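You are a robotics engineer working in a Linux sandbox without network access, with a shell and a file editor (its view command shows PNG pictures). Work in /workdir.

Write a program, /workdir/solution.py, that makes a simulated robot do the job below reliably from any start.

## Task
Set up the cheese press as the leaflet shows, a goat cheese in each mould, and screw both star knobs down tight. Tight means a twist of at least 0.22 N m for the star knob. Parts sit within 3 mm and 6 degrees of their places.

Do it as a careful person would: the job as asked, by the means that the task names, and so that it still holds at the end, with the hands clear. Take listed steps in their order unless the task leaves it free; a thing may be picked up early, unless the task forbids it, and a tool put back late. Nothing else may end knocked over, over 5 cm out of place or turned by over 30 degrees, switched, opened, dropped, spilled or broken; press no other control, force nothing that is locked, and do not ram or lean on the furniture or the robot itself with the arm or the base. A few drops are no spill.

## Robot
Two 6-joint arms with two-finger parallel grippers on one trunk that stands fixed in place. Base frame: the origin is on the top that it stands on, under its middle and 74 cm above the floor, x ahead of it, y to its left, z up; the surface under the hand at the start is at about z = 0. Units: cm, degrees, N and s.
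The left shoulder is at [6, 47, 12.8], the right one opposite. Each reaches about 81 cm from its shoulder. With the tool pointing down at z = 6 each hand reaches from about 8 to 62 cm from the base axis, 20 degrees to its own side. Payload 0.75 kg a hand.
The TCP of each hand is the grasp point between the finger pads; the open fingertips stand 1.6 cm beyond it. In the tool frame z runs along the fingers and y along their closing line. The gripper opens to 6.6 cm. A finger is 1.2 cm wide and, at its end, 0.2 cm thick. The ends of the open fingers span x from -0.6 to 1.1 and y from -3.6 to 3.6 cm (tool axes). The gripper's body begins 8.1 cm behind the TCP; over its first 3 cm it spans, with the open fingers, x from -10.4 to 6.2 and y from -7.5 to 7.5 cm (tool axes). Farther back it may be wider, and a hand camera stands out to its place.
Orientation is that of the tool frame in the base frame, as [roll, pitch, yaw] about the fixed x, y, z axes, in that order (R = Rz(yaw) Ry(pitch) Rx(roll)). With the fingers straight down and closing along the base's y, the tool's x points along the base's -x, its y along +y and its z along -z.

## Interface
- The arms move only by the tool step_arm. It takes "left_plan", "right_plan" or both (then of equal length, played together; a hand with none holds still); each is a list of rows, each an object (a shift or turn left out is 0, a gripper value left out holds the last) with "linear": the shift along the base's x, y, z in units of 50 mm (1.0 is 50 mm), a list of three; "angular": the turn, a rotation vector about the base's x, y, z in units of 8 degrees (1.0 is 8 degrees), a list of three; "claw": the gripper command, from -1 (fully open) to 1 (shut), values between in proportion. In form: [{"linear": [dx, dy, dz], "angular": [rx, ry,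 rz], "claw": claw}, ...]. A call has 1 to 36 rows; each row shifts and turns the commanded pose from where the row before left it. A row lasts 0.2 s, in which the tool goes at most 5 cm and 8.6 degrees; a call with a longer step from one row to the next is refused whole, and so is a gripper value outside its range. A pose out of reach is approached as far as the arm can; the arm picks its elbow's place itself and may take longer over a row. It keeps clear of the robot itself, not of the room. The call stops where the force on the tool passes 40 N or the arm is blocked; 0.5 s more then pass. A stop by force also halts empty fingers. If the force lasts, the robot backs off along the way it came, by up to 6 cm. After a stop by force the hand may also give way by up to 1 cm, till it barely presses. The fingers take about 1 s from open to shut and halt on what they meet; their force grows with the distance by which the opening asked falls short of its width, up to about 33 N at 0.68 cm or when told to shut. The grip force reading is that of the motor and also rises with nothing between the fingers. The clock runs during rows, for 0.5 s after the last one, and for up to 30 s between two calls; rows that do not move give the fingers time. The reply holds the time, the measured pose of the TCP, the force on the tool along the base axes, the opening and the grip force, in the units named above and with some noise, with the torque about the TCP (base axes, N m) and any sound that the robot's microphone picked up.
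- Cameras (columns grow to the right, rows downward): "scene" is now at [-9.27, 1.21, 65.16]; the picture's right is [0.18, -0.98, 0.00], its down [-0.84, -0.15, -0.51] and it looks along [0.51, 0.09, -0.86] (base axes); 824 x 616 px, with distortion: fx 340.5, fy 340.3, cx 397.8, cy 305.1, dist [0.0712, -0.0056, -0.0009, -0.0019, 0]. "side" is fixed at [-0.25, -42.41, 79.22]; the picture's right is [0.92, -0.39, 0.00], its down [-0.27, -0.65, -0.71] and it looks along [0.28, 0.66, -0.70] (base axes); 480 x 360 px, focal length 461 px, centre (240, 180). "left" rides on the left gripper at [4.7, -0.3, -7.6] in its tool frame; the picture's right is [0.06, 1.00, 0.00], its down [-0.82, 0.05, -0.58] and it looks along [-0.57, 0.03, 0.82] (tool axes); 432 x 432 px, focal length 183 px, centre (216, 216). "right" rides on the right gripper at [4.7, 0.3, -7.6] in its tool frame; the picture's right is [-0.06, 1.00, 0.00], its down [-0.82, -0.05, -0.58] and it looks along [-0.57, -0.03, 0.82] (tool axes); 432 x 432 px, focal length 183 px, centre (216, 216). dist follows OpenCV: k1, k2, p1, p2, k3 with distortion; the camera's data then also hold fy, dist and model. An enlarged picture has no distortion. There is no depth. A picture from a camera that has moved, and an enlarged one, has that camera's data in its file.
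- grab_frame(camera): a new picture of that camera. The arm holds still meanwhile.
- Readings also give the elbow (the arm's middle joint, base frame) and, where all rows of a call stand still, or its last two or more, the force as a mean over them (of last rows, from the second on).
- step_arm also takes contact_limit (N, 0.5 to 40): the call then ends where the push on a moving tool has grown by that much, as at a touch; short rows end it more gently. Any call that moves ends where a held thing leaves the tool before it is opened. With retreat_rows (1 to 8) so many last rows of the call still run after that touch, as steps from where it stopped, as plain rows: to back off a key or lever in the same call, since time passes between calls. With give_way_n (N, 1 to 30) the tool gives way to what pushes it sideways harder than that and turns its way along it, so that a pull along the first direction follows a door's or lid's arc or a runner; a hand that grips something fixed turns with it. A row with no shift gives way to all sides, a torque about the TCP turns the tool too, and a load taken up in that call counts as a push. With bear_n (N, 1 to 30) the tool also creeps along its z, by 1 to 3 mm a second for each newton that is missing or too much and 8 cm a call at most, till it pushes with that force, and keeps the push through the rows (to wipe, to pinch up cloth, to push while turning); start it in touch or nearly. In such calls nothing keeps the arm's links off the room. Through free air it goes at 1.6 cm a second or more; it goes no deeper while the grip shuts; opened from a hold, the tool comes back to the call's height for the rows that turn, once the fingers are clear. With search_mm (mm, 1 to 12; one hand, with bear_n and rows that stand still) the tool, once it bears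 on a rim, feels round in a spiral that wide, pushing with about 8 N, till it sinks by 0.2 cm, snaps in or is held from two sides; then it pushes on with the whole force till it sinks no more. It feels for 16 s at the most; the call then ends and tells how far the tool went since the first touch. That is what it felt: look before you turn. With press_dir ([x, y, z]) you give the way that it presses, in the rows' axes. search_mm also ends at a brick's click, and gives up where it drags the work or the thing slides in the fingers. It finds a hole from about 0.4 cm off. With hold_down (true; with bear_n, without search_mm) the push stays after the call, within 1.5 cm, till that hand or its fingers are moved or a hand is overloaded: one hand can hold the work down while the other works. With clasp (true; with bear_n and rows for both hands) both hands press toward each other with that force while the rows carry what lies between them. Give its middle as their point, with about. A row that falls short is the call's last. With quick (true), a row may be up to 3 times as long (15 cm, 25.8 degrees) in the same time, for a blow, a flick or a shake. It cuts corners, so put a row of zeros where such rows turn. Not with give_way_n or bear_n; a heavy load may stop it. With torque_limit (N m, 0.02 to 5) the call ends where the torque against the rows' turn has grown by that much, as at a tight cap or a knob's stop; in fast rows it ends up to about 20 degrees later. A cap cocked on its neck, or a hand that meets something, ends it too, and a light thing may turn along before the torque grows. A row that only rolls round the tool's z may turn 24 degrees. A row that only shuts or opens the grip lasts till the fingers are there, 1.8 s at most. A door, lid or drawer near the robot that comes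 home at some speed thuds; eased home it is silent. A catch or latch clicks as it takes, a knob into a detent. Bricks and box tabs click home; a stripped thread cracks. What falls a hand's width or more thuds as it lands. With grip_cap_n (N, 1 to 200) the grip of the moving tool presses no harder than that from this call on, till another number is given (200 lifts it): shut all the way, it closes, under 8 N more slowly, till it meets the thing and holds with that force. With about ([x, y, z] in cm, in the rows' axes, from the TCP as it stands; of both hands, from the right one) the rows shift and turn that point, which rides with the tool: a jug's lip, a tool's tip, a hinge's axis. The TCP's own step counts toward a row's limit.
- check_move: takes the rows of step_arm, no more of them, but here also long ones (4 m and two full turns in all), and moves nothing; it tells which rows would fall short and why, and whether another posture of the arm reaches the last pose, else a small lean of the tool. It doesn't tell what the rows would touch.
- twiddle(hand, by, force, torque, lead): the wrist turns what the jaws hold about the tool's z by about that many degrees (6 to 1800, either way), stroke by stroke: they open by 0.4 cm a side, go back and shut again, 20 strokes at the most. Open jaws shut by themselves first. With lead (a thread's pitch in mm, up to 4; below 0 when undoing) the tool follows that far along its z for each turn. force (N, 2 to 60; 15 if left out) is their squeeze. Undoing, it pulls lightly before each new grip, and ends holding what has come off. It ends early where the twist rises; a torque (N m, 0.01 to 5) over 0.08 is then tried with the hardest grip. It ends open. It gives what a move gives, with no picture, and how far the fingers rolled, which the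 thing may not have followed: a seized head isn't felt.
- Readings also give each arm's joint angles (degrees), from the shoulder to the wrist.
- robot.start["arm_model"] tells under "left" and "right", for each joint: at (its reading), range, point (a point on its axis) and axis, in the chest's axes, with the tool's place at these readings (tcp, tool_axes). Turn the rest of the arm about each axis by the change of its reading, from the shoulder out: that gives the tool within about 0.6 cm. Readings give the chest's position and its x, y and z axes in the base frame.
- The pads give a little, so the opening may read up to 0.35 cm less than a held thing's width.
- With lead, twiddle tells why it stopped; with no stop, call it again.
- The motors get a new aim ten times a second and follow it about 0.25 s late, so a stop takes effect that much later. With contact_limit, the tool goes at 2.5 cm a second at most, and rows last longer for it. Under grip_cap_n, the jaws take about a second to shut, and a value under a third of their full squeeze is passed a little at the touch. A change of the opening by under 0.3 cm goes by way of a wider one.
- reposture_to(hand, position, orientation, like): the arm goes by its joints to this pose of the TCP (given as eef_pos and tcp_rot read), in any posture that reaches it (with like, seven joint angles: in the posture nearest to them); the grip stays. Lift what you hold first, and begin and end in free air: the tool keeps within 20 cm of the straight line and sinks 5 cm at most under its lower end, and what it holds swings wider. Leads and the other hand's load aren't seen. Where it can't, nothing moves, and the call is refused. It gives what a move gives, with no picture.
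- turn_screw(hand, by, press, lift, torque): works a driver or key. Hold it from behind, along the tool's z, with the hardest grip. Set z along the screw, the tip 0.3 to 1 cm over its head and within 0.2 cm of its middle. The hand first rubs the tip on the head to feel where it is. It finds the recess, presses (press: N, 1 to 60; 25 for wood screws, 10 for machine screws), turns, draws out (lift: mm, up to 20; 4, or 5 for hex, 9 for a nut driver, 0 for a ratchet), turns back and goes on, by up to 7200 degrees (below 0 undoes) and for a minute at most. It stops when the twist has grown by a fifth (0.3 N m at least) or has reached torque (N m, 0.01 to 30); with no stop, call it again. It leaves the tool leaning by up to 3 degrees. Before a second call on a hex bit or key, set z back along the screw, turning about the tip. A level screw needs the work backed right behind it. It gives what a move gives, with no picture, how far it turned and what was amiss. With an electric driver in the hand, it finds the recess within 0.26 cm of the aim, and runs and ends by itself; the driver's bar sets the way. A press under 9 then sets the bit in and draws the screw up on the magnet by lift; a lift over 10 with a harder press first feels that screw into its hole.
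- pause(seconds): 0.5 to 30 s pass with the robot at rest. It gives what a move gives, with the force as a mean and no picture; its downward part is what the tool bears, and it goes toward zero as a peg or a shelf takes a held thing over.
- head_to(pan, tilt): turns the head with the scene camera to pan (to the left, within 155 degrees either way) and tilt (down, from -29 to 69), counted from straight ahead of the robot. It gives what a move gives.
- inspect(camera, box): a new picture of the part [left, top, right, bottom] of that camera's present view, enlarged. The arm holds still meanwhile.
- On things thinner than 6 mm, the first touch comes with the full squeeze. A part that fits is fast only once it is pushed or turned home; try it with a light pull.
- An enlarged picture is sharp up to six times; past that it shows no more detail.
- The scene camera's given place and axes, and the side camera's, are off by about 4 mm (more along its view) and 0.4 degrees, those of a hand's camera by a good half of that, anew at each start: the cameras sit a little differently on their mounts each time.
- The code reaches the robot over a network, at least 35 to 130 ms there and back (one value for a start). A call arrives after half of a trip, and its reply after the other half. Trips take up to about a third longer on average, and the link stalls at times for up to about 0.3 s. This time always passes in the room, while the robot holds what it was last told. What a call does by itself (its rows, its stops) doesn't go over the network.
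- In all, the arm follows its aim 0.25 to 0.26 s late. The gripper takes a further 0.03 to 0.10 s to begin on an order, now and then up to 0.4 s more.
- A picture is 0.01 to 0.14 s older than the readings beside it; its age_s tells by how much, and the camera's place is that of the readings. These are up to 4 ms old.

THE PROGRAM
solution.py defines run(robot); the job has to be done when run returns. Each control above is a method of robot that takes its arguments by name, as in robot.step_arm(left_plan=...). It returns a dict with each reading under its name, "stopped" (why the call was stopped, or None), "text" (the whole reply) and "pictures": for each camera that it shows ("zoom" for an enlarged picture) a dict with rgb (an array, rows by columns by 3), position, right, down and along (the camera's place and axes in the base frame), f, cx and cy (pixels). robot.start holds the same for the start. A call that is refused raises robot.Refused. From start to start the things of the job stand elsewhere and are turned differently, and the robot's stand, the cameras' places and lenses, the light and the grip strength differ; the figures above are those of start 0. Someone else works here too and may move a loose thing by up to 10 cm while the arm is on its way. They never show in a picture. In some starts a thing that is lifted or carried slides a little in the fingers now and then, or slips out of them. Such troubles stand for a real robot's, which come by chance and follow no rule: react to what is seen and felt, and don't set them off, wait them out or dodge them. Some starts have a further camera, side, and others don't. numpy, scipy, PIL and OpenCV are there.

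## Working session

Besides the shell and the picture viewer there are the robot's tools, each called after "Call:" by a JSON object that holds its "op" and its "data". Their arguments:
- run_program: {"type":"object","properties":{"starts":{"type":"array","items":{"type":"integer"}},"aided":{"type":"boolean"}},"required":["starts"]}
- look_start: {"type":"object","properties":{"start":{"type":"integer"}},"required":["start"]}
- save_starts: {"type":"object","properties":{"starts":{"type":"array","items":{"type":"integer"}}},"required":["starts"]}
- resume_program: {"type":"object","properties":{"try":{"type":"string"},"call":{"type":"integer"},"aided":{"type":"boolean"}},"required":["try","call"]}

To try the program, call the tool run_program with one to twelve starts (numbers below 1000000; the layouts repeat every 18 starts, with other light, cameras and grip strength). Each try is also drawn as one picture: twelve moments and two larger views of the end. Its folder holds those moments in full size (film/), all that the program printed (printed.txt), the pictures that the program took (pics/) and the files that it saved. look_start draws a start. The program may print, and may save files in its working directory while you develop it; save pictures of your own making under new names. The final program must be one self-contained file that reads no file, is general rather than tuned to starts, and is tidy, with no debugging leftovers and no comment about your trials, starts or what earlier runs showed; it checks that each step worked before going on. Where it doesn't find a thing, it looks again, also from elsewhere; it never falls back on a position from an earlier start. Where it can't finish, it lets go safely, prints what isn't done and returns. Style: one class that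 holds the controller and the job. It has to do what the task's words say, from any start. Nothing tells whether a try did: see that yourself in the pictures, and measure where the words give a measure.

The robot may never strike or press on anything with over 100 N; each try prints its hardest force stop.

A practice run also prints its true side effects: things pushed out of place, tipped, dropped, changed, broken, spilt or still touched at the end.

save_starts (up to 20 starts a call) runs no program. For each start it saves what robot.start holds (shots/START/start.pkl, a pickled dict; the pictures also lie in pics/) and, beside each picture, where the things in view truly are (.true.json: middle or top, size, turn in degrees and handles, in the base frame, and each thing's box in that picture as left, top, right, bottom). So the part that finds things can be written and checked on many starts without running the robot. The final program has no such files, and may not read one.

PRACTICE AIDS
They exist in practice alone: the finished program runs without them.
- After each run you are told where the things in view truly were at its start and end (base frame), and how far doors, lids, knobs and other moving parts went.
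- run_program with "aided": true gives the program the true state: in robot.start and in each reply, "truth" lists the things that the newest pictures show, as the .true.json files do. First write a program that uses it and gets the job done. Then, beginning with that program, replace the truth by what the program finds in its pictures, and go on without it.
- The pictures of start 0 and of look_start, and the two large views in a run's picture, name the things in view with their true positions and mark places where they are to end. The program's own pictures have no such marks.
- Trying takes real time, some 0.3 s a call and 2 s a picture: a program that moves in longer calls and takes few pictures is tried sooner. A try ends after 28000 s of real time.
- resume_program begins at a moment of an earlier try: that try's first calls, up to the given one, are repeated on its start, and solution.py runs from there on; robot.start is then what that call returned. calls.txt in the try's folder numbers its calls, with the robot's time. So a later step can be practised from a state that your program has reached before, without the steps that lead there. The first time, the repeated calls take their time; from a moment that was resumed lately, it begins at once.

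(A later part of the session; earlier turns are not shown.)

```bash
cd /workdir && sed -n 420,740p src/c_job.py
```

```text
            for step in itertools.product((-0.4, 0.4), (-0.3, 0.3), (-0.4, 0.4)):
                view.T = shifted(arm.mount, step)
                view.T = inv(search([view], [fingers], [], (0.45, 0.35, 0.45, 0, 0, 0), np.zeros(3), leads=2)[0]) @ view.T
                fit([view], [(fingers, FIXED)], camera=spread(0.2, 0))
                trials.append((fingers.score, view.T))
            score, mount = max(trials, key=lambda trial: trial[0])
            self.log('mount', arm.name, gap(arm.mount, mount), round(score, 2))  # DBG
            if score > 0.7:
                arm.mount = mount
                self.look(arm)
            if arm.calibrated:
                return
        raise Mishap(f'the {arm.name} camera does not show the fingers and the parts clearly')

    def look_in_hand(self, arm, aim=None):
        """Corrects the held part's place in the fingers. It gives the views, without what the hand and the part cover."""
        views = self.hand_views(arm, aim)
        for view in views:
            mask_hand(view, arm.opening)
        if not arm.held:
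            return views
        best = None
        for reach in (None, (0.7, 0, 1.2, 0, 8, 0), (1.4, 0, 1.6, 0, 30, 0)):
            part = new_part(arm.held.kind, inv(arm.grip))
            if reach:
                part.T = search(views[:1], [part], [part], reach, np.array([PAD_X, 0, 1]), 2000, 4)[0] @ part.T
            fit(views, [(part, spread((0.2, 0.05, 0.2), (0.7, 3, 0.5)))], [part])
            if not best or part.score > best.score + 0.08:
                best = part
            if reach and best.score > 0.6:
                break
        self.log('    in hand', gap(inv(arm.grip), best.T), round(best.score, 2), round(best.shown))  # DBG
        self.draw(views, [best])  # DBG
        if best.score > 0.5:
            arm.grip = inv(best.T)
            arm.held.T = true_pose(arm) @ best.T
        if best.score < 0.6:
            self.step(arm, [{}] * 3)
        for view in views:
            cover(view, clouds_of([new_part(best.kind, inv(arm.grip))]))
        return views

    def place_camera(self, view, expected, marks, wide):
        """Fits the view's camera to the parts that it shows; gives the share of the outlines found, and the pose."""
        view.T, others = expected.T, self.standing()
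        reach = (0, 0, 0, 8, 8, 8) if wide else (0.9, 0.9, 0.6, 0, 0, 0)
        view.T = inv(search([view], marks, others, reach, view.T[:3, 3], 4000 if wide else 800, 3)[0]) @ view.T
        fit([view], [(p, FIXED) for p in marks], others, expected.doubt, (7, 5, 4, 3)[not wide:], gap(expected.T, view.T))
        return share_found(marks), view.T

    def look(self, arm, focus=None, aim=None):
        """Looks with the hand's camera: corrects the hand's pose, the held part's and those of the parts near by."""
        views = self.look_in_hand(arm, aim)
        expected, others = expect(arm, arm.mount), self.standing()
        view, marks = views[0], []
        view.T = expected.T
        for part in others:
            part.score = part.shown = 0.0
            near = norm(part.T[:3, 3] - view.T[:3, 3]) < 22 + 12 * np.abs(SHAPES[part.kind][0].rim).max()
            if part is not focus and part.state != 'stray' and near and len(outline(view, part, others).P) > 5:
                marks.append(part)
        firm = marks + [focus] * bool(focus and focus.state != 'stray')
        trials = [self.place_camera(view, expected, firm, not arm.calibrated)]
        if trials[0][0] < 0.45 and len(firm) > 2:
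            trials.append(self.place_camera(view, expected, firm, arm.calibrated))
        camera = max(trials, key=lambda trial: trial[0])[1]
        for view in views:
            view.T = camera
        before = [(p, p.T) for p in marks + [focus] * bool(focus)]
        doubts = [(p, on_table(p.kind, {'loose': 0.12, 'set': 0.03, 'anchor': 0}[p.state])) for p in marks]
        if focus and focus.state == 'stray':
            fit_freely(views, focus, others, 0.5)
            doubts.append((focus, spread(0.2, 2)))
        elif focus:
            settle_on(views[:1], focus, others, 1.0 if focus.state == 'loose' else 0.2, 4)
            doubts.append((focus, on_table(focus.kind, 0.3)))
        doubt = fit(views, doubts, others, expected.doubt, (4, 3, 2), gap(expected.T, camera))[0]
        trusted = share_found(firm) > (0.3 if arm.calibrated else 0.5) or bool(focus and focus.score > 0.7)
        self.log('   look' if trusted else '   NOLOOK', arm.name, gap(expected.T @ inv(arm.mount), views[0].T @ inv(arm.mount)), [round(t[0], 2) for t in trials], *[gap(T, p.T) for p, T in before if p is focus], ' '.join('%s%s:%.2f' % ('*' * (p is focus), p.kind[:3], p.score) for p, _ in before[::-1] if p.shown > 10))  # DBG
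        self.draw(views, [p for p, _ in before])  # DBG
        for part, T in before:
            if not trusted or part.score < 0.45 or (part is not focus and norm((T - camera)[:2, 3]) > 16):
                part.T = T
        if trusted:
            learn(arm, expected, views[0].T, doubt)
            arm.calibrated = True
        if arm.held:
            arm.held.T = true_pose(arm) @ inv(arm.grip)
        return views

    def hover(self, place):
        """Takes the hand that has the easiest way there over a place, and gives its arm; None if neither gets there."""
        ways = []
        for arm, turn, lean in itertools.product(self.arms, range(-90, 91, 30), (0, 20, 35)):
            x, y, _ = place - arm.shoulder
            tool = facing_down(place, np.degrees(np.arctan2(y, x)) + turn) @ pose(turn=(0, -lean, 0)) @ pose((0, 0, -7))
            rise = lifts(put(tool, hand_points(OPEN))[None], self.obstacles(), 1.5)[0]
            tool = shifted(tool, (0, 0, rise))
            ways.append((strain(arm, tool, 2) + rise / 3 + (lean / 20) ** 2, arm, tool))
        for cost, arm, tool in sorted(ways, key=lambda way: way[0]):
            if cost < 99 and posture_at(arm, tool) is not None:
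                self.ready(arm)
                self.set_gape(arm, OPEN)
                self.travel(arm, tool)
                return arm
        return None

    def examine(self, arm, part):
        """Tells from a close look whether a stray part sits in an open slot, stands on the table or lies otherwise."""
        views = self.look(arm, part, put(part.T, (0, 0, 0.7 * height(part.kind))))
        if part.kind in REVERSIBLE and part.T[2, 2] < 0:
            part.T = overturned(part)
        others = [p for p in self.standing() if p is not part]
        marks = [(p, FIXED) for p in others if p.shown and p.score > 0.5]
        ground = new_part(part.kind, upright(part.T, part.T[:3, 3]))
        stand(ground, others)
        places = [(slot, seat_of(slot)) for slot in self.open_slots() if slot.kind == part.kind and part.kind != 'knob']
        for slot, seat in places + [(None, ground.T)]:
            if norm((part.T - seat)[:3, 3] * (1, 1, 0.6)) > 1.5 or tilt_of(part.T) > 30:
                continue
            trials = [new_part(part.kind, T) for T in (seat, upright(part.T, (*part.T[:2, 3], seat[2, 3])))]
            for trial in trials:
                fit([Record(**vars(view)) for view in views], [(trial, on_table(part.kind, 0.15))] + marks,
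                    others + [trial], spread(0.2, 0.3), (5, 4, 3, 2))
            trial = max(trials, key=lambda p: p.score)
            shallow = slot and slot.mouth < 0.7
            share = 0.85 if shallow else 0.5 if slot else 0.7
            self.log('  examine', part.kind, bool(slot), 'free %.2f dz %.2f tilt %.1f' % (part.score, part.T[2, 3] - seat[2, 3], tilt_of(part.T)), 'seated %.2f' % trial.score, (trial.T - seat)[:2, 3])  # DBG
            perched = shallow and part.T[2, 3] > seat[2, 3] + 0.3
            if trial.score > share * max(part.score, 0.6) and norm((trial.T - seat)[:2, 3]) < 0.6 and not perched:
                part.T, part.state = trial.T, 'set' if slot else 'loose'
                if slot:
                    slot.part = part
                return
        if part.score < 0.45:
            self.forget(part)
            raise Mishap(f'the {part.kind} is not where it was expected')
        part.checked = True

    def seek_at(self, kind, place, hint=None):
        """Looks from above a place, with a hand, for missing parts of a kind; the hint is what the head saw there."""
        arm = self.hover(place)
        self.forget(hint)
        if arm:
            views = self.look(arm)
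            cover(views[0], clouds_of(self.fixtures))
            self.find_missing(views, [kind], [hint.T] if hint else [])

    def seek(self, kind):
        """Looks for a part that is missing or was only glimpsed: where that was, in the open slots, and all around."""
        for hint in self.glimpsed(kind):
            self.seek_at(kind, middle_of(hint), hint)
        for slot in self.open_slots():
            if self.missing()[kind]:
                self.seek_at(kind, put(seat_of(slot), (0, 0, height(kind))))
        if self.missing()[kind]:
            for arm in self.arms:
                self.park(arm)
            self.find_missing(self.head_views(OUTER_AIMS), [kind])
        for place in np.array(SEARCH_PLACES, float):
            if self.missing()[kind]:
                self.seek_at(kind, place)
        for part in self.glimpsed(kind):
            arm = self.hover(middle_of(part))
            if arm:
                self.examine(arm, part)
        if self.missing()[kind] or self.glimpsed(kind):
            raise Mishap(f'a {kind} is not to be found')

    # ------------------------------------------------------------ choosing a way

    def stance(self, arm, kind, T, grip, rises, but):
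        """The cost and the pose of the best way to face a part at T with this grip; the hand must also reach above it.

        With no kind, T is a spot that the shut fingers touch.
        """
        level = 0 if kind in SYMMETRY else np.degrees(np.arctan2(T[2, 1], T[2, 0]))
        facings = [T @ pose(turn=(0, 0, level + a)) for a in range(0, 360, SYMMETRY.get(kind, 15))]
        facings = [F for F in facings if tilt_of(F @ grip) > 130 and abs((F @ grip)[2, 1]) < 0.45]
        tools = [F @ grip for F in facings]
        costs = np.array([strain(arm, tool, rises[-1]) + (max(148 - tilt_of(tool), 0) / 9) ** 2 for tool in tools])
        near = [p for p in self.obstacles(but) if beside(p, T[:3, 3])[0].min() < 24]
        if (costs < 99).any():
            hand = hand_points(gape_for(kind) if kind else 0)
            points = np.array([put(tool, hand) for tool in tools]) + (0, 0, rises[0])
            room = clearances(points, near)
            costs += (np.maximum(2 - room, 0) ** 2).sum(0) + 99 * (room.min(0) < 0.28) + 99 * (points[..., 2].min(1) < 0)
            for failed in self.failures:
                costs += [3 * (norm(gap(failed, tool) / (3, 3, 3, 6, 6, 6)) < 1) for tool in tools]
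        for k in np.argsort(costs):
            if costs[k] < 99:
                postures = [posture_at(arm, shifted(tools[k], (0, 0, z))) for z in rises]
                if all(q is not None for q in postures) and not lifts(forearm(arm, postures[0])[None], near, 0.3)[0]:
                    return costs[k], facings[k]
        return np.inf, T

    def stance_at(self, arm, slot, grip):
        """The cost and the pose of the best way to set a part that is held with this grip into the slot."""
        seat, kind = seat_of(slot), slot.kind
        tip = np.eye(4) if slot.on else tipped(kind, grip)
        but = [p for p in self.parts if p.kind == kind and p.state == 'stray' and not arm.held]
        but += [slot.on.part] if slot.on and kind == 'cheese' else []
        cost, facing = self.stance(arm, kind, seat, tip @ grip, (drop_for(slot, grip), slot.mouth + 3.5), but)
        if slot.on and kind == 'knob':
            return np.inf if askew(grip) else cost, pose(seat[:3, 3], (0, 0, straight_yaw(arm, seat[:3, 3]) + 0.8 * SWEEP))
        return cost, facing @ tip

    def choose(self, parts, slot):
        """The easiest way to bring one of the parts to the slot."""
        best = Record(cost=np.inf)
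        poses = [(p, p.T) for p in parts] + [(p, overturned(p)) for p in parts if p.kind in REVERSIBLE and tilt_of(p.T) > 60]
        grips = grips_for(slot.kind, not slot.on, any(tilt_of(p.T) > 15 for p in parts))
        for arm, (cost, grip) in itertools.product(self.arms, grips):
            if cost < best.cost:
                cost += self.stance_at(arm, slot, grip)[0]
            for part, T in poses:
                if cost < best.cost:
                    more, facing = self.stance(arm, part.kind, T, grip, (0, height(part.kind) / 2 + 4), [part])
                    if cost + more < best.cost:
                        best = Record(cost=cost + more, arm=arm, slot=slot, part=part, facing=facing, grip=grip)
        return best

    def free_spots(self, kind, arms, near):
        """Slots on the bare table: first those with much room, in easy reach of these arms and near a place."""
        length, width = SHAPES[kind][0].half or (0, SHAPES[kind][0].r)
        turns = [pose(turn=(0, 0, yaw)) for yaw in range(0, 180, 30 if length else 180)]
        spine = np.outer(np.linspace(-length, length, int(length) + 1), (1, 0, 0))
        places = TABLE[::6, ::6].reshape(-1, 3)
        points = places[:, None, None] + np.array([put(T, spine) for T in turns])
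        room = np.min([beside(p, points)[0].min((0, 3)) for p in self.obstacles()], 0) - width
        far = np.max([np.linalg.norm((places - arm.shoulder)[:, :2], axis=1) for arm in arms], 0)
        remote = 0.3 * np.maximum(far - 53, 0) + np.maximum(15 - np.linalg.norm(places, axis=1), 0)
        remote += 0.04 * np.linalg.norm((places - near)[:, :2], axis=1)
        costs = np.maximum(5 - room, 0) + 99 * (room < 1.2) + remote[:, None]
        for _ in range(10):
            k, turn = np.unravel_index(costs.argmin(), costs.shape)
            if costs[k, turn] < 99:
                yield new_slot(kind, None, shifted(turns[turn], places[k]), 0, 0.03)
            costs[np.linalg.norm(places - places[k], axis=1) < 4] = 99

    def plan(self, slot):
        """The next move toward filling a slot: straight there, or to a free spot from where the way is easier."""
        for state in ('stray', 'loose'):
            parts = [p for p in self.parts if p.kind == slot.kind and p.state == state]
            if parts:
                break
        best = self.choose(parts, slot)
        handicap = 2 if state == 'loose' and slot.kind not in LONG else 8
        for spot in self.free_spots(slot.kind, self.arms, parts[0].T[:3, 3]) if best.cost > handicap + 3 else ():
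            way = self.choose(parts, spot)
            if way.cost + handicap < best.cost:
                way.cost = max(way.cost, self.choose([new_part(slot.kind, spot.T)], slot).cost) + handicap
                best = min(best, way, key=lambda way: way.cost)
            if best.cost < handicap + 3:
                break
        best.cost < np.inf and self.log('plan', slot.kind, state, best.arm.name, 'cost %.1f' % best.cost, best.facing[:2, 3], 'yaw %.0f' % yaw_of(best.facing), best.grip[:3, 2], '' if best.slot.on else best.slot.T[:2, 3])  # DBG
        return best

    def way_out(self, part):
        """The arm, its pose on a long part's middle and the shift that bring the part, flat, to where it has more room."""
        on_edge, others = abs(part.T[2, 2]) < 0.5, self.obstacles([part])
        spot = pose(middle_of(part) + (0, 0, GRIPS[part.kind][0] / 2) if on_edge else put(part.T, (0, 0, FACES[part.kind])))
        touches = [(lean / 15, pose(turn=(0, 180 - lean, 0)) @ pose((-PAD_X, 0, -TIP))) for lean in (0, 15, 30)]
        ways = []
        for arm, (cost, touch) in itertools.product(self.arms, touches):
            more, facing = self.stance(arm, None, spot, touch, (0, 5), [part])
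            ways.append((cost ** 2 + more, arm, facing @ touch))
        cost, arm, tool = min(ways, key=lambda way: way[0])
        steps = np.array([[put(pose(turn=(0, 0, angle)), (far, 0, 0))] for far in (0, 1.5, 3, 4.5, 6) for angle in range(0, 360, 30)])
        costs = 0.2 * np.linalg.norm(steps[:, 0], axis=1) + 99 * on_edge * (np.abs(steps[:, 0] @ part.T[:3, 2]) < 4)
        for share, weight in ((0.3, 0.5), (0.65, 0.5), (1, 2)):
            room = clearances(put(part.T, part_points(part.kind)) + share * steps, others)
            costs += weight * (np.maximum(2.5 - room, 0) ** 2).sum(0)
            costs += 99 * (clearances(put(tool, hand_points(0)) + share * steps, others).min(0) < 0.28)
        step = steps[costs.argmin(), 0]
        if cost == np.inf or lowest(part) > BASE_TOP + 1 or not step.any():
            raise Mishap(f'the {part.kind} can be neither gripped nor slid free')
        self.log('way out', part.kind, arm.name, 'cost %.1f' % cost, spot[:3, 3], step, tool[:3, 2])  # DBG
        return arm, tool, step

    # ------------------------------------------------------------ handling

    def pick(self, arm, part, grip):
        kind, rise, expected = part.kind, rise_for(part, grip), middle_of(part)
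        self.failures.append(part.T @ grip)
        self.travel(arm, shifted(part.T @ grip, (0, 0, rise + 3)))
        self.set_gape(arm, gape_for(kind))
        for z, aim in ((rise + 3, None), (rise, expected)):
            self.steer(arm, shifted(part.T @ grip, (0, 0, z)), 0.7 if aim is None else 0.2)
            self.look(arm, part, aim)
            if part.score < (0.7 if kind in LONG and part.state == 'loose' else 0.5) or norm(middle_of(part) - expected) > 0.9:
                part.state, part.checked = 'stray', False
                self.failures.pop()
                raise Mishap(f'the {kind} is not where it was')
        part.T = shifted(part.T, (0, 0, max(-lowest(part), 0)))
        self.steer(arm, shifted(part.T @ grip, (0, 0, rise)), 0.08)
        if self.lower(arm, part.T @ grip, 0.6) > 0.3:
            raise Mishap(f'the fingers did not get down beside the {kind}')
        self.steer(arm, part.T @ grip, 0.1)
        off = put(inv(part.T @ grip), true_pose(arm)[:3, 3])
        if not self.grab(arm, kind, SQUEEZE[kind]):
            raise Mishap(f'the fingers did not close on the {kind}')
        self.failures.pop()
        arm.held, arm.grip, part.state = part, grip @ pose(off * (1, 0, 1)), 'held'
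        self.rise(arm, 2.5)
        self.look_in_hand(arm, middle_of(part))

    def sink(self, arm, goal, pace):
        """Lowers the held part to a pose. It gives the height that its foot has left, also where it gave in the fingers."""
        self.lower(arm, goal @ arm.grip, pace)
        self.look_in_hand(arm, middle_of(arm.held))
        solid = SHAPES[arm.held.kind][0]
        foot = np.c_[solid.rim * (1, bool(solid.r)), np.zeros(len(solid.rim))]
        return (put(arm.held.T, foot) - put(goal, foot))[:, 2].max()

    def line_up(self, arm, slot, turn, grip):
        """Looks at a slot from just above it; at a rod from a little aside, so that the held part doesn't hide its top."""
        kind, on_rod = slot.kind, slot.on and slot.kind in ON_ROD
        place = over_seat(slot, turn, slot.mouth + 2) @ pose((2, 0, 0)) if on_rod else over_seat(slot, turn, slot.mouth + 3.3)
        self.steer(arm, place @ arm.grip, 0.4 if on_rod else 0.2 if kind in LONG else 0.12)
        self.look(arm, aim=None if kind in LONG else put(seat_of(slot), (0, 0, slot.mouth + (0 if on_rod else 1.5))))
```

```bash
cd /workdir && sed -n 740,1020p src/c_job.py
```

```text
        self.look(arm, aim=None if kind in LONG else put(seat_of(slot), (0, 0, slot.mouth + (0 if on_rod else 1.5))))
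        if not slot.on:
            return
        if norm(gap(grip, arm.grip)[3:]) > 7 or (kind == 'knob' and askew(arm.grip)):
            raise Mishap(f'the {kind} has turned in the fingers')
        if kind in LONG:
            self.look_from_head(arm)
            self.steer(arm, over_seat(slot, turn, slot.mouth + 0.7) @ arm.grip, 0.15)
            self.look_from_head(arm)
        elif share_found(self.press_parts()) < 0.35:
            raise Mishap('the press is not where it was')
        elif on_rod:
            self.steer(arm, over_seat(slot, turn, slot.mouth + 1.4) @ arm.grip, 0.3)

    def put_down(self, arm, slot):
        """Brings the held part over the slot and lowers it in; a knob stays over its rod.

        A part that is held up at the mouth is lined up anew. Further in, as at the end of a rod's thread, it only hops.
        """
        kind, grip, level = slot.kind, arm.grip, slot.mouth
        cost, facing = self.stance_at(arm, slot, grip)
        if cost == np.inf:
            raise Mishap(f'there is no room to set the {kind} down')
        turn = inv(seat_of(slot)) @ facing
        self.travel(arm, over_seat(slot, turn, slot.mouth + 3.5) @ arm.grip)
        self.look(arm)
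        for offer in OFFERS:
            if level == slot.mouth:
                self.line_up(arm, slot, turn, grip)
            if slot.on and kind == 'knob':
                return
            self.steer(arm, over_seat(slot, turn, level + 0.35, offer) @ arm.grip, 0.05 if level == slot.mouth else 0.08)
            z, pace, left = level + 1.6, 0.25, 0
            while left <= 0.33 and z > drop_for(slot, arm.grip) + 0.15:
                z = max(z - 2.4, drop_for(slot, arm.grip))
                left, pace = self.sink(arm, over_seat(slot, turn, z, offer), pace), 0.6
                self.log('  sunk' if left <= 0.33 else '  BLOCKED', kind, offer, 'z %.1f left %.2f' % (z, left))  # DBG
            level = z + left
            if left <= 0.33 or not slot.on or level < min(slot.mouth - 0.5, drop_for(slot, arm.grip) + 0.9):
                return
            if level > slot.mouth - 0.5:
                self.rise(arm, 1.5 + left)
                level = slot.mouth
        raise Mishap(f'the {kind} did not go into its place')

    def release(self, arm, slot):
        """Lets go of the held part in a slot, and checks that it sits there."""
        part, seat = arm.held, seat_of(slot)
        arm.held, part.state, part.checked = None, 'stray', False
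        self.set_gape(arm, gape_for(part.kind))
        part.T = upright(part.T, (*part.T[:2, 3], seat[2, 3]))
        top = seat[2, 3] + max(height(part.kind), slot.mouth)
        self.rise(arm, top + 2.8 - fingertips(true_pose(arm), part.kind)[:, 2].min())
        self.examine(arm, part)
        if part.state == 'stray':
            raise Mishap(f'the {part.kind} does not sit in its place')

    def lay_aside(self, arm):
        """Sets the held part on a free spot of the table."""
        spots = self.free_spots(arm.held.kind, [arm], arm.held.T[:3, 3])
        ways = [(*self.stance_at(arm, spot, arm.grip), spot) for spot in spots]
        if not ways:
            raise Mishap(f'there is no room to set the {arm.held.kind} down')
        _, (_, facing, spot) = min(enumerate(ways), key=lambda pair: pair[1][0] + 0.3 * pair[0])
        self.log('lay aside', spot.kind, spot.T[:2, 3], ['%.1f' % way[0] for way in ways])  # DBG
        try:
            self.put_down(arm, spot)
        except Mishap:
            self.failures.append(facing @ arm.grip)
            raise
        self.release(arm, spot)

    def slide_free(self, part):
        """Presses the shut fingertips on a long part that is hemmed in or on edge, and draws it free."""
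        arm, tool, step = self.way_out(part)
        self.ready(arm)
        self.set_gape(arm, 0)
        self.travel(arm, shifted(tool, (0, 0, 5)))
        before = middle_of(part)
        self.look(arm, part)
        if part.score > 0.5:
            tool = shifted(tool, middle_of(part) - before + (0, 0, 0.3))
            self.steer(arm, shifted(tool, (0, 0, 3)), 0.15)
            if self.lower(arm, tool, 0.6) < 0.6:
                self.step(arm, [{}] * 6 + [{'linear': (step / 5 / 14).tolist()}] * 14, bear_n=4)
            self.log('  slid', true_pose(arm)[:3, 3] - tool[:3, 3], self.robot.last[arm.name + '_contact_force'])  # DBG
            self.rise(arm, 5)
        self.forget(part)
        self.survey()

    def fill(self, slot):
        """Does the next move toward filling the slot."""
        if self.glimpsed(slot.kind) or self.missing()[slot.kind]:
            self.seek(slot.kind)
            return
        if slot.kind in ON_ROD:
            self.track_press(self.press_views(ROD_TOP))
        way = self.plan(slot)
        if way.cost == np.inf:
            parts = [p for p in self.parts if p.kind == slot.kind and p.state != 'set']
            for part in parts:
                part.checked = False
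            if slot.kind not in LONG:
                raise Mishap(f'no {slot.kind} can be brought to its place')
            self.slide_free(parts[0])
            return
        self.ready(way.arm)
        way.part.T = way.facing
        self.pick(way.arm, way.part, way.grip)
        self.trouble(way)  # DBG
        self.put_down(way.arm, way.slot)
        if way.slot.on and slot.kind == 'knob':
            self.start_thread(way.arm, slot)
            return
        self.release(way.arm, way.slot)
        if way.slot.on and slot.kind == 'bar':
            self.survey()

    # ------------------------------------------------------------ the knobs

    def roll(self, arm, end, pace=23, **options):
        """Rolls the wrist alone toward the end of its clockwise (1) or anticlockwise (-1) sweep; tells whether it went freely."""
        axis = chain(arm, arm.q + arm.lead - play_of(arm, arm.q)[1])[1][5]
        by = -np.sign(axis[2]) * end * SWEEP - arm.q[5]
        n = int(abs(by) / pace) + 1
        before = true_pose(arm)  # DBG
        free = self.step(arm, [{'angular': (axis * by / n / 8).tolist()}] * min(n, 36), **options)
        self.log('    roll', arm.name, 'by %.0f to %.1f' % (by, arm.q[5]), (true_pose(arm) - before)[:3, 3], true_pose(arm)[:3, 2], self.robot.last[arm.name + '_contact_force'], self.robot.last[arm.name + '_torque'], arm.opening)  # DBG
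        return free

    def knob_grip(self, arm, knob):
        """The hand's pose on the knob that is nearest to its present one."""
        facing = yaw_of(true_pose(arm) @ inv(grip_of('knob', 0)))
        return pose(knob.T[:3, 3], (0, 0, facing + wrap(yaw_of(knob.T) - facing, 60))) @ grip_of('knob', 0)

    def screw(self, arm, slot, knob, pace):
        """Turns the knob in the fingers by one sweep of the wrist, or till it is tight; tells whether it went freely."""
        start, yaw = arm.q[5], yaw_of(knob.T)
        free = self.roll(arm, 1, pace, torque_limit=TIGHT)
        angle = abs(arm.q[5] - start)
        slot.turns += angle / 360
        slot.T[2, 3] = ROD_TOP - min(slot.turns, 7) * PITCH
        knob.T = pose((*knob.T[:2, 3], slot.T[2, 3]), (0, 0, yaw - angle))
        return free

    def take_knob(self, arm, slot):
        """Grips a knob on its rod."""
        self.steer(arm, self.knob_grip(arm, slot.part), 0.1)
        if not self.grab(arm, 'knob', 33):
            if arm.opening < 2:
                self.forget(slot.part)
                slot.part, slot.turns, slot.stops, slot.T[2, 3] = None, 0.0, 0, ROD_TOP
            raise Mishap('the fingers did not close on the knob')

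    def wind_back(self, arm, knob):
        """Opens the fingers around a knob, rolls back for the next sweep and looks where the knob is."""
        self.set_gape(arm, gape_for('knob'))
        self.roll(arm, -0.8)
        self.look(arm, knob, middle_of(knob))

    def find_thread(self, arm, slot):
        """Touches the rod with the held knob at place after place, till it sinks in and stays down as it is turned."""
        knob, heights, rim = arm.held, [], ROD_TOP + 0.2
        facing = upright(knob.T, (*seat_of(slot)[:2, 3], 0))
        for far, angle in PROBES:
            goal = shifted(facing, put(pose(turn=(0, 0, yaw_of(facing) + angle)), (far, 0, rim))) @ arm.grip
            self.steer(arm, shifted(goal, (0, 0, 0.4)), 0.05)
            self.lower(arm, shifted(goal, (0, 0, -0.7)), 0.2)
            heights.append(knob.T[2, 3])
            self.log('  probe', arm.name, far, angle, put(inv(facing), knob.T[:3, 3]) - (0, 0, ROD_TOP), 'rim %.2f' % (rim - ROD_TOP))  # DBG
            if len(heights) > 1 and heights[-1] < rim - 0.17:
                free = self.roll(arm, 1, 12, torque_limit=TIGHT)
                self.look_in_hand(arm, middle_of(knob))
                self.log('  turned', free, 'depth %.2f' % (rim - knob.T[2, 3]))  # DBG
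                if free and knob.T[2, 3] < rim - 0.2:
                    return
                self.roll(arm, -1)
            rim = np.median(heights[-3:])
            self.rise(arm, rim + 0.4 - knob.T[2, 3])
        raise Mishap('the knob does not take the thread')

    def start_thread(self, arm, slot):
        """Screws the held knob on till the thread holds it."""
        knob = arm.held
        self.find_thread(arm, slot)
        knob.T = upright(knob.T, seat_of(slot)[:3, 3] - (0, 0, PITCH))
        arm.held, knob.state, slot.part, slot.turns = None, 'set', knob, 1.8 * SWEEP / 360
        self.wind_back(arm, knob)
        self.take_knob(arm, slot)
        self.screw(arm, slot, knob, 23)
        self.wind_back(arm, knob)
        self.rise(arm, 3)

    def tighten(self):
        """Screws both knobs down by turns. Each hand holds its knob while the other turns, so the press stays put."""
        pairs = list(zip(self.arms, sorted(self.slots[-2:], key=lambda slot: -seat_of(slot)[1, 3])))
        for arm, slot in pairs:
            knob = slot.part
            facing = pose(knob.T[:3, 3], (0, 0, straight_yaw(arm, knob.T[:3, 3]) + 0.8 * SWEEP))
            self.travel(arm, shifted(facing @ grip_of('knob', 0), (0, 0, 3)))
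            self.wind_back(arm, knob)
            self.steer(arm, shifted(self.knob_grip(arm, knob), (0, 0, 2)), 0.1)
        while any(slot.stops < 2 for _, slot in pairs):
            self.checkpoint('tighten')  # DBG
            for arm, slot in pairs:
                self.take_knob(arm, slot)
            for arm, slot in pairs:
                if slot.stops < 2:
                    free = self.screw(arm, slot, slot.part, 3 if slot.stops else 12 if slot.turns > 4.7 else 23)
                    slot.stops = 0 if free or slot.turns < 5 else slot.stops + 1
                    self.log('  knob', arm.name, 'turns %.2f' % slot.turns, slot.stops)  # DBG
                    if slot.turns > 12 or not (free or slot.stops):
                        raise Mishap('a knob does not come tight')
            for arm, _ in pairs:
                self.set_gape(arm, gape_for('knob'))
            for arm, slot in pairs:
                if any(slot.stops < 2 for _, slot in pairs):
                    self.wind_back(arm, slot.part)

    # ------------------------------------------------------------ the whole

    def get_clear(self):
        """Lets go of what is gripped but not carried, and lifts the hands straight off their work."""
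        self.note(self.robot.pause(seconds=2))
        for arm in self.arms:
            if arm.shut and not arm.held:
                self.set_gape(arm, arm.opening + 1.4)
        for arm in self.arms:
            if norm(true_pose(arm)[:3, 3] - PARK[arm.name]) > 4:
                self.rise(arm, np.clip(ROD_TOP + 5 - true_pose(arm)[2, 3], 3, 7))

    def advance(self, troubled):
        """Does the next piece of the job; after a mishap, it first empties the hands and takes stock."""
        if troubled:
            self.withdraw()
        if not self.parts:
            self.find_press()
        elif troubled:
            self.survey()
        self.checkpoint((self.open_slots() or [Record(kind='tighten')])[0].kind)  # DBG
        if self.open_slots():
            self.fill(self.open_slots()[0])
        else:
            self.tighten()

    def withdraw(self):
        """Sets down what a hand still holds, and takes both hands clear."""
        self.get_clear()
        for arm in self.arms:
            if arm.held:
                self.lay_aside(arm)
        for arm in self.arms:
            self.park(arm)

    def attempt(self, action, *arguments):
        """Tells whether an action went through without a mishap."""
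        try:
            action(*arguments)
        except (Mishap, self.robot.Refused) as mishap:
            self.log('MISHAP', mishap)  # DBG
            print(f'Trouble: {mishap}.')
            return False
        return True

    def work(self):
        fewest, idle, fine = np.inf, 0, True
        while self.left_to_do() and idle < PATIENCE:
            fine = self.attempt(self.advance, not fine)
            idle = 0 if len(self.left_to_do()) < fewest else idle + 1
            fewest = min(fewest, len(self.left_to_do()))
        if not any(self.attempt(self.withdraw) for _ in range(3)):
            print('Not done: the hands are not clear.')
        for item in self.left_to_do():
            print(f'Not done: {item}.')


def run(robot):
    CheesePress(robot).work()
```

```bash
cd /workdir && cat bench.py runb.sh tests.py build.py; cat src/z_dev.py
```

```text
import sys,glob,os,re
from t39 import *
import pickle
def fixtures(run):
    c=pickle.load(open(sorted(glob.glob(f'runs/{run}/ck/*.pkl'))[0],'rb')); return c[3]['fixtures']
def scene(run,n):
    L=[l for l in open(f'runs/{run}/log.txt') if l.split() and l.split()[0]==str(n)]
    fx=fixtures(run)
    m=[re.search(r'(?:look|NOLOOK) (left|right)',l) for l in L]; m=[x for x in m if x]
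    k=len(glob.glob(f'runs/{run}/ov/{n:04d}_*.pkl'))-1
    if m:
        vs,ps,a=hv(run,n,k,m[0][1]); vs=vs[:1]; cover(vs[0],clouds_of(fx))
        cks=[f for f in sorted(glob.glob(f'runs/{run}/ck/*.pkl')) if int(f[-8:-4])<=n]
        ps=[new_part(p.kind,p.T,p.state) for p in pickle.load(open(cks[-1],'rb'))[3]['parts']]
    else:
        vs,ps,o=load(run,n,k)
        for v in vs:
            cover(v,clouds_of(fx))
            for a in o['arms']: mask_arm(v,Record(**a))
    return vs,[p for p in ps if p.state not in('stray','held')]
if __name__=='__main__':
    ims=[];lab=[]
    for a in sys.argv[1:]:
        run,n,kind=a.split(':'); vs,ps=scene(run.replace('_','_start'),int(n))
        t=time.time(); part,merit=find_stray(vs,kind,ps)
        print(a,round(merit,2),*([middle_of(part),part.T[:3,2],round(part.score,2)] if part else []),'%.1f s'%(time.time()-t),flush=True)
        if part:
            v=max(vs,key=lambda v:len(outline(v,part).P)); u,w=project(v,middle_of(part)).astype(int)+100
            im=np.pad(overlay(v,[part],ps+[part]),((100,100),(100,100),(0,0))); u=np.clip(u,90,im.shape[1]-90); w=np.clip(w,90,im.shape[0]-90)
            ims.append(im[w-90:w+90,u-90:u+90]); lab.append('%s %.2f'%(a,merit))
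    mont(ims,6,os.environ.get('OUT','pics/a.png'),labels=lab,w=280)
export OMP_NUM_THREADS=1
(OUT=pics/a.png python3 bench.py 018_21:10:knob 018_22:967:knob 018_22:971:knob 018_22:995:knob 018_22:999:knob 018_24:939:knob 018_24:947:knob 018_24:961:knob 018_26:280:cheese 018_26:284:cheese 018_27:959:knob 018_27:963:knob 018_27:1143:knob 018_27:1147:knob 018_32:1105:knob 018_32:1109:knob 020_28:63:knob 020_28:67:knob > /tmp/b1.txt 2>&1 &
OUT=pics/b.png python3 bench.py 021_40:1099:spring 021_40:1103:spring 022_61:41:collar 022_61:41:spring 022_61:41:knob 022_63:43:knob 022_63:47:knob 022_66:42:knob 022_66:46:knob 022_69:137:mould 022_69:141:mould 024_75:10:knob 024_78:309:cheese 024_78:335:cheese 024_81:44:knob 024_81:170:mould 024_81:174:mould 024_81:226:mould > /tmp/b2.txt 2>&1; wait); cat /tmp/b1.txt /tmp/b2.txt
python3 -c "
import cv2,numpy as np
cv2.imwrite('pics/a.png',np.vstack([cv2.imread('pics/a.png'),cv2.imread('pics/b.png')]))"
TESTS={80:dict(drops=[('plate',1,(-3,8.75,2.5,0))]),
81:dict(drops=[('plate',1,(-3,7.0,3.2,3))]),
82:dict(drops=[('plate',1,(-2,9.0,3.0,10))]),
}
import sys
src=''.join(open('/workdir/src/'+f).read() for f in ('a_vision.py','a2_find.py','b_arm.py','c_job.py'))
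if sys.argv[1:2]==['final']:
    src=''.join(l for l in src.splitlines(True) if '# DBG' not in l)
else:
    src+=open('/workdir/tests.py').read()+open('/workdir/src/z_dev.py').read()+'\nSTOP_AT = %r\n'%(sys.argv[1] if sys.argv[1:] else None)
open('/workdir/solution.py','w').write(src); compile(src,'solution.py','exec')


# ---- development only
import pickle, glob, os, traceback, time
LOG = open('log.txt', 'w')
_print = print


def print(*a, **k):
    _print(*a, file=LOG, flush=True)


np.set_printoptions(precision=2, suppress=True, linewidth=200)


class Counter:
    def __init__(self, robot):
        self._r, self.n, self.last, self.start, self.Refused = robot, 0, robot.start, robot.start, robot.Refused
        self.truth = {}

    def __getattr__(self, name):
        f = getattr(self._r, name)

        def call(**kw):
            self.n += 1
            r = f(**kw)
            if 'clock' in r:
                self.last = r
            if name in ('twiddle',) or r.get('stopped') or 'ound' in r.get('text', ''):
                print('     <%d %s: %s>' % (self.n, name, ' | '.join(l for l in r['text'].split('\n') if not l.startswith(('left_', 'right_', 'chest', 'head', 'clock', 'left j', 'right j')))))
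            if r.get('truth'):
                self.truth = r['truth']
            return r
        return call


def _log(self, *a):
    print('%4d %4.0f' % (self.robot.n, self.robot.last['clock']), *a, flush=True)


def _draw(self, views, parts):
    os.makedirs('ov', exist_ok=True)
    ims = []
    for view in views:
        im = np.clip((view.rgb / 255) ** 0.8 * 255, 0, 255).astype(np.uint8)
        im[view.free == 0] = im[view.free == 0] * 0.75
        for p in parts:
            l = outline(view, p, parts)
            if len(l.P):
                off, cl = nearest_edges(view, p.kind, l, 2)
                for (u, v), o, c in zip(l.uv, off, cl):
                    cv2.circle(im, (int(u * 16), int(v * 16)), 10, (0, 255, 0) if c > 0 and abs(o) < .9 else (255, 0, 255), -1, cv2.LINE_AA, 4)
        ims.append(im)
    k = 0
    while os.path.exists('ov/%04d_%d.jpg' % (self.robot.n, k)):
        k += 1
    cv2.imwrite('ov/%04d_%d.jpg' % (self.robot.n, k), np.hstack(ims)[..., ::-1], [1, 90])
    pickle.dump(dict(views=[dict(T=v.T, f=v.f, centre=v.centre) for v in views], parts=[(p.kind, p.T, p.state) for p in parts], clock=self.robot.last['clock'], truth=self.robot.truth,
                     arms=[dict(vars(a)) for a in self.arms]), open('ov/%04d_%d.pkl' % (self.robot.n, k), 'wb'))


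def _key(r):
    return '%.1f_%.2f_%.2f' % (r['clock'], r['left_eef_pos'][0], r['right_eef_pos'][0])


def _checkpoint(self, tag):
    self.note(self.robot.pause(seconds=0.5))
    os.makedirs('ck', exist_ok=True)
    pickle.dump((self.robot.n, self.robot.last['clock'], self.robot.last['left_eef_pos'] + self.robot.last['right_eef_pos'], {k: v for k, v in vars(self).items() if k not in ('robot', 'head')}, self.head and (self.head.T, self.head.f, self.head.centre, self.head.free.shape)), open('ck/%04d.pkl' % self.robot.n, 'wb'))
    self.log('======== checkpoint', tag)
    if TEST.get('slide') and not COUNT.get('slid'):
        COUNT['slid'] = 1
        way_out = self.way_out
        self.way_out = lambda part: (*way_out(part)[:2], np.array(TEST['slide'][1], float))
        part = [p for p in self.parts if p.kind == TEST['slide'][0]][0]
        try:
            self.slide_free(part)
        finally:
            del self.way_out
    if tag in (STOP_AT, TEST.get('stop')) or self.robot.last['clock'] > TEST.get('limit', 9e9):
        raise SystemExit


def _record(self, arm, *a):
    with open('plays.pkl', 'ab') as f:
        pickle.dump((self.robot.n, arm.name, *a, arm.q, play_of(arm, arm.q), arm.held and arm.held.kind, self.robot.last[arm.name + '_contact_force']), f)


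TEST = TESTS.get(int(os.getcwd().split('start')[-1]) if 'start' in os.getcwd() else -1, {})
COUNT = {}


def _trouble(self, way):
    kind, arm = way.slot.kind, way.arm
    COUNT[kind] = COUNT.get(kind, 0) + 1
    for k, n, share in TEST.get('drops', []):
        if (k, n) == (kind, COUNT[kind]):
            cost, facing = self.stance_at(arm, way.slot, arm.grip)
            goal = shifted(facing, (0, 0, way.slot.mouth + 3.5)) @ arm.grip
            if isinstance(share, tuple):
                B = self.slots[0].part.T
                B = B @ pose(turn=(0, 0, 180 * (B[0, 1] < 0)))
                T = B @ pose(share[:3], (0, 0, share[3]))
                T = min((T, T @ pose(turn=(0, 0, 180))), key=lambda T: norm(gap(T, arm.held.T)[3:]))
                self.travel(arm, shifted(T, (0, 0, 3)) @ arm.grip)
                self.steer(arm, T @ arm.grip, 0.3)
            else:
                path = self.route(arm, arm.q, posture_at(arm, goal)) or [arm.q]
                self.play(arm, path[:max(1, int(share * len(path)))])
            self.log('DROP', kind, arm.held.T[:3, 3])
            self.robot.step_arm(**{arm.name + '_plan': [{'claw': -1}]})
            self.step(arm, [{'claw': 1}])
    if TEST.get('only') == 'bar' and way.slot.on:
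        raise SystemExit


CheesePress.record, CheesePress.trouble = _record, _trouble
CheesePress.log, CheesePress.draw, CheesePress.checkpoint = _log, _draw, _checkpoint


def run(robot):
    robot = Counter(robot)
    job = CheesePress(robot)
    if TEST.get('only'):
        job.slots = [s for s in job.slots if s.kind in ('base', TEST['only'])]
    try:
        if robot.start['clock'] > 0:
            here = np.array(robot.start['left_eef_pos'] + robot.start['right_eef_pos'])
            cks = [pickle.load(open(f, 'rb')) for f in sorted(glob.glob('/workdir/runs/*/ck/*.pkl'))]
            n, _, _, state, head = min((c for c in cks if len(c) == 5), key=lambda c: abs(c[1] - robot.start['clock']) * .1 + np.abs(here - c[2]).sum())
            vars(job).update(state)
            job.head = Record(T=head[0], f=head[1], centre=head[2], free=np.ones(head[3], np.uint8))
            robot.n = n
            job.note(robot.start)
        job.work()
    except SystemExit:
        pass
    except Exception:
        print(traceback.format_exc())
    print('END', robot.n, robot.last['clock'])
```

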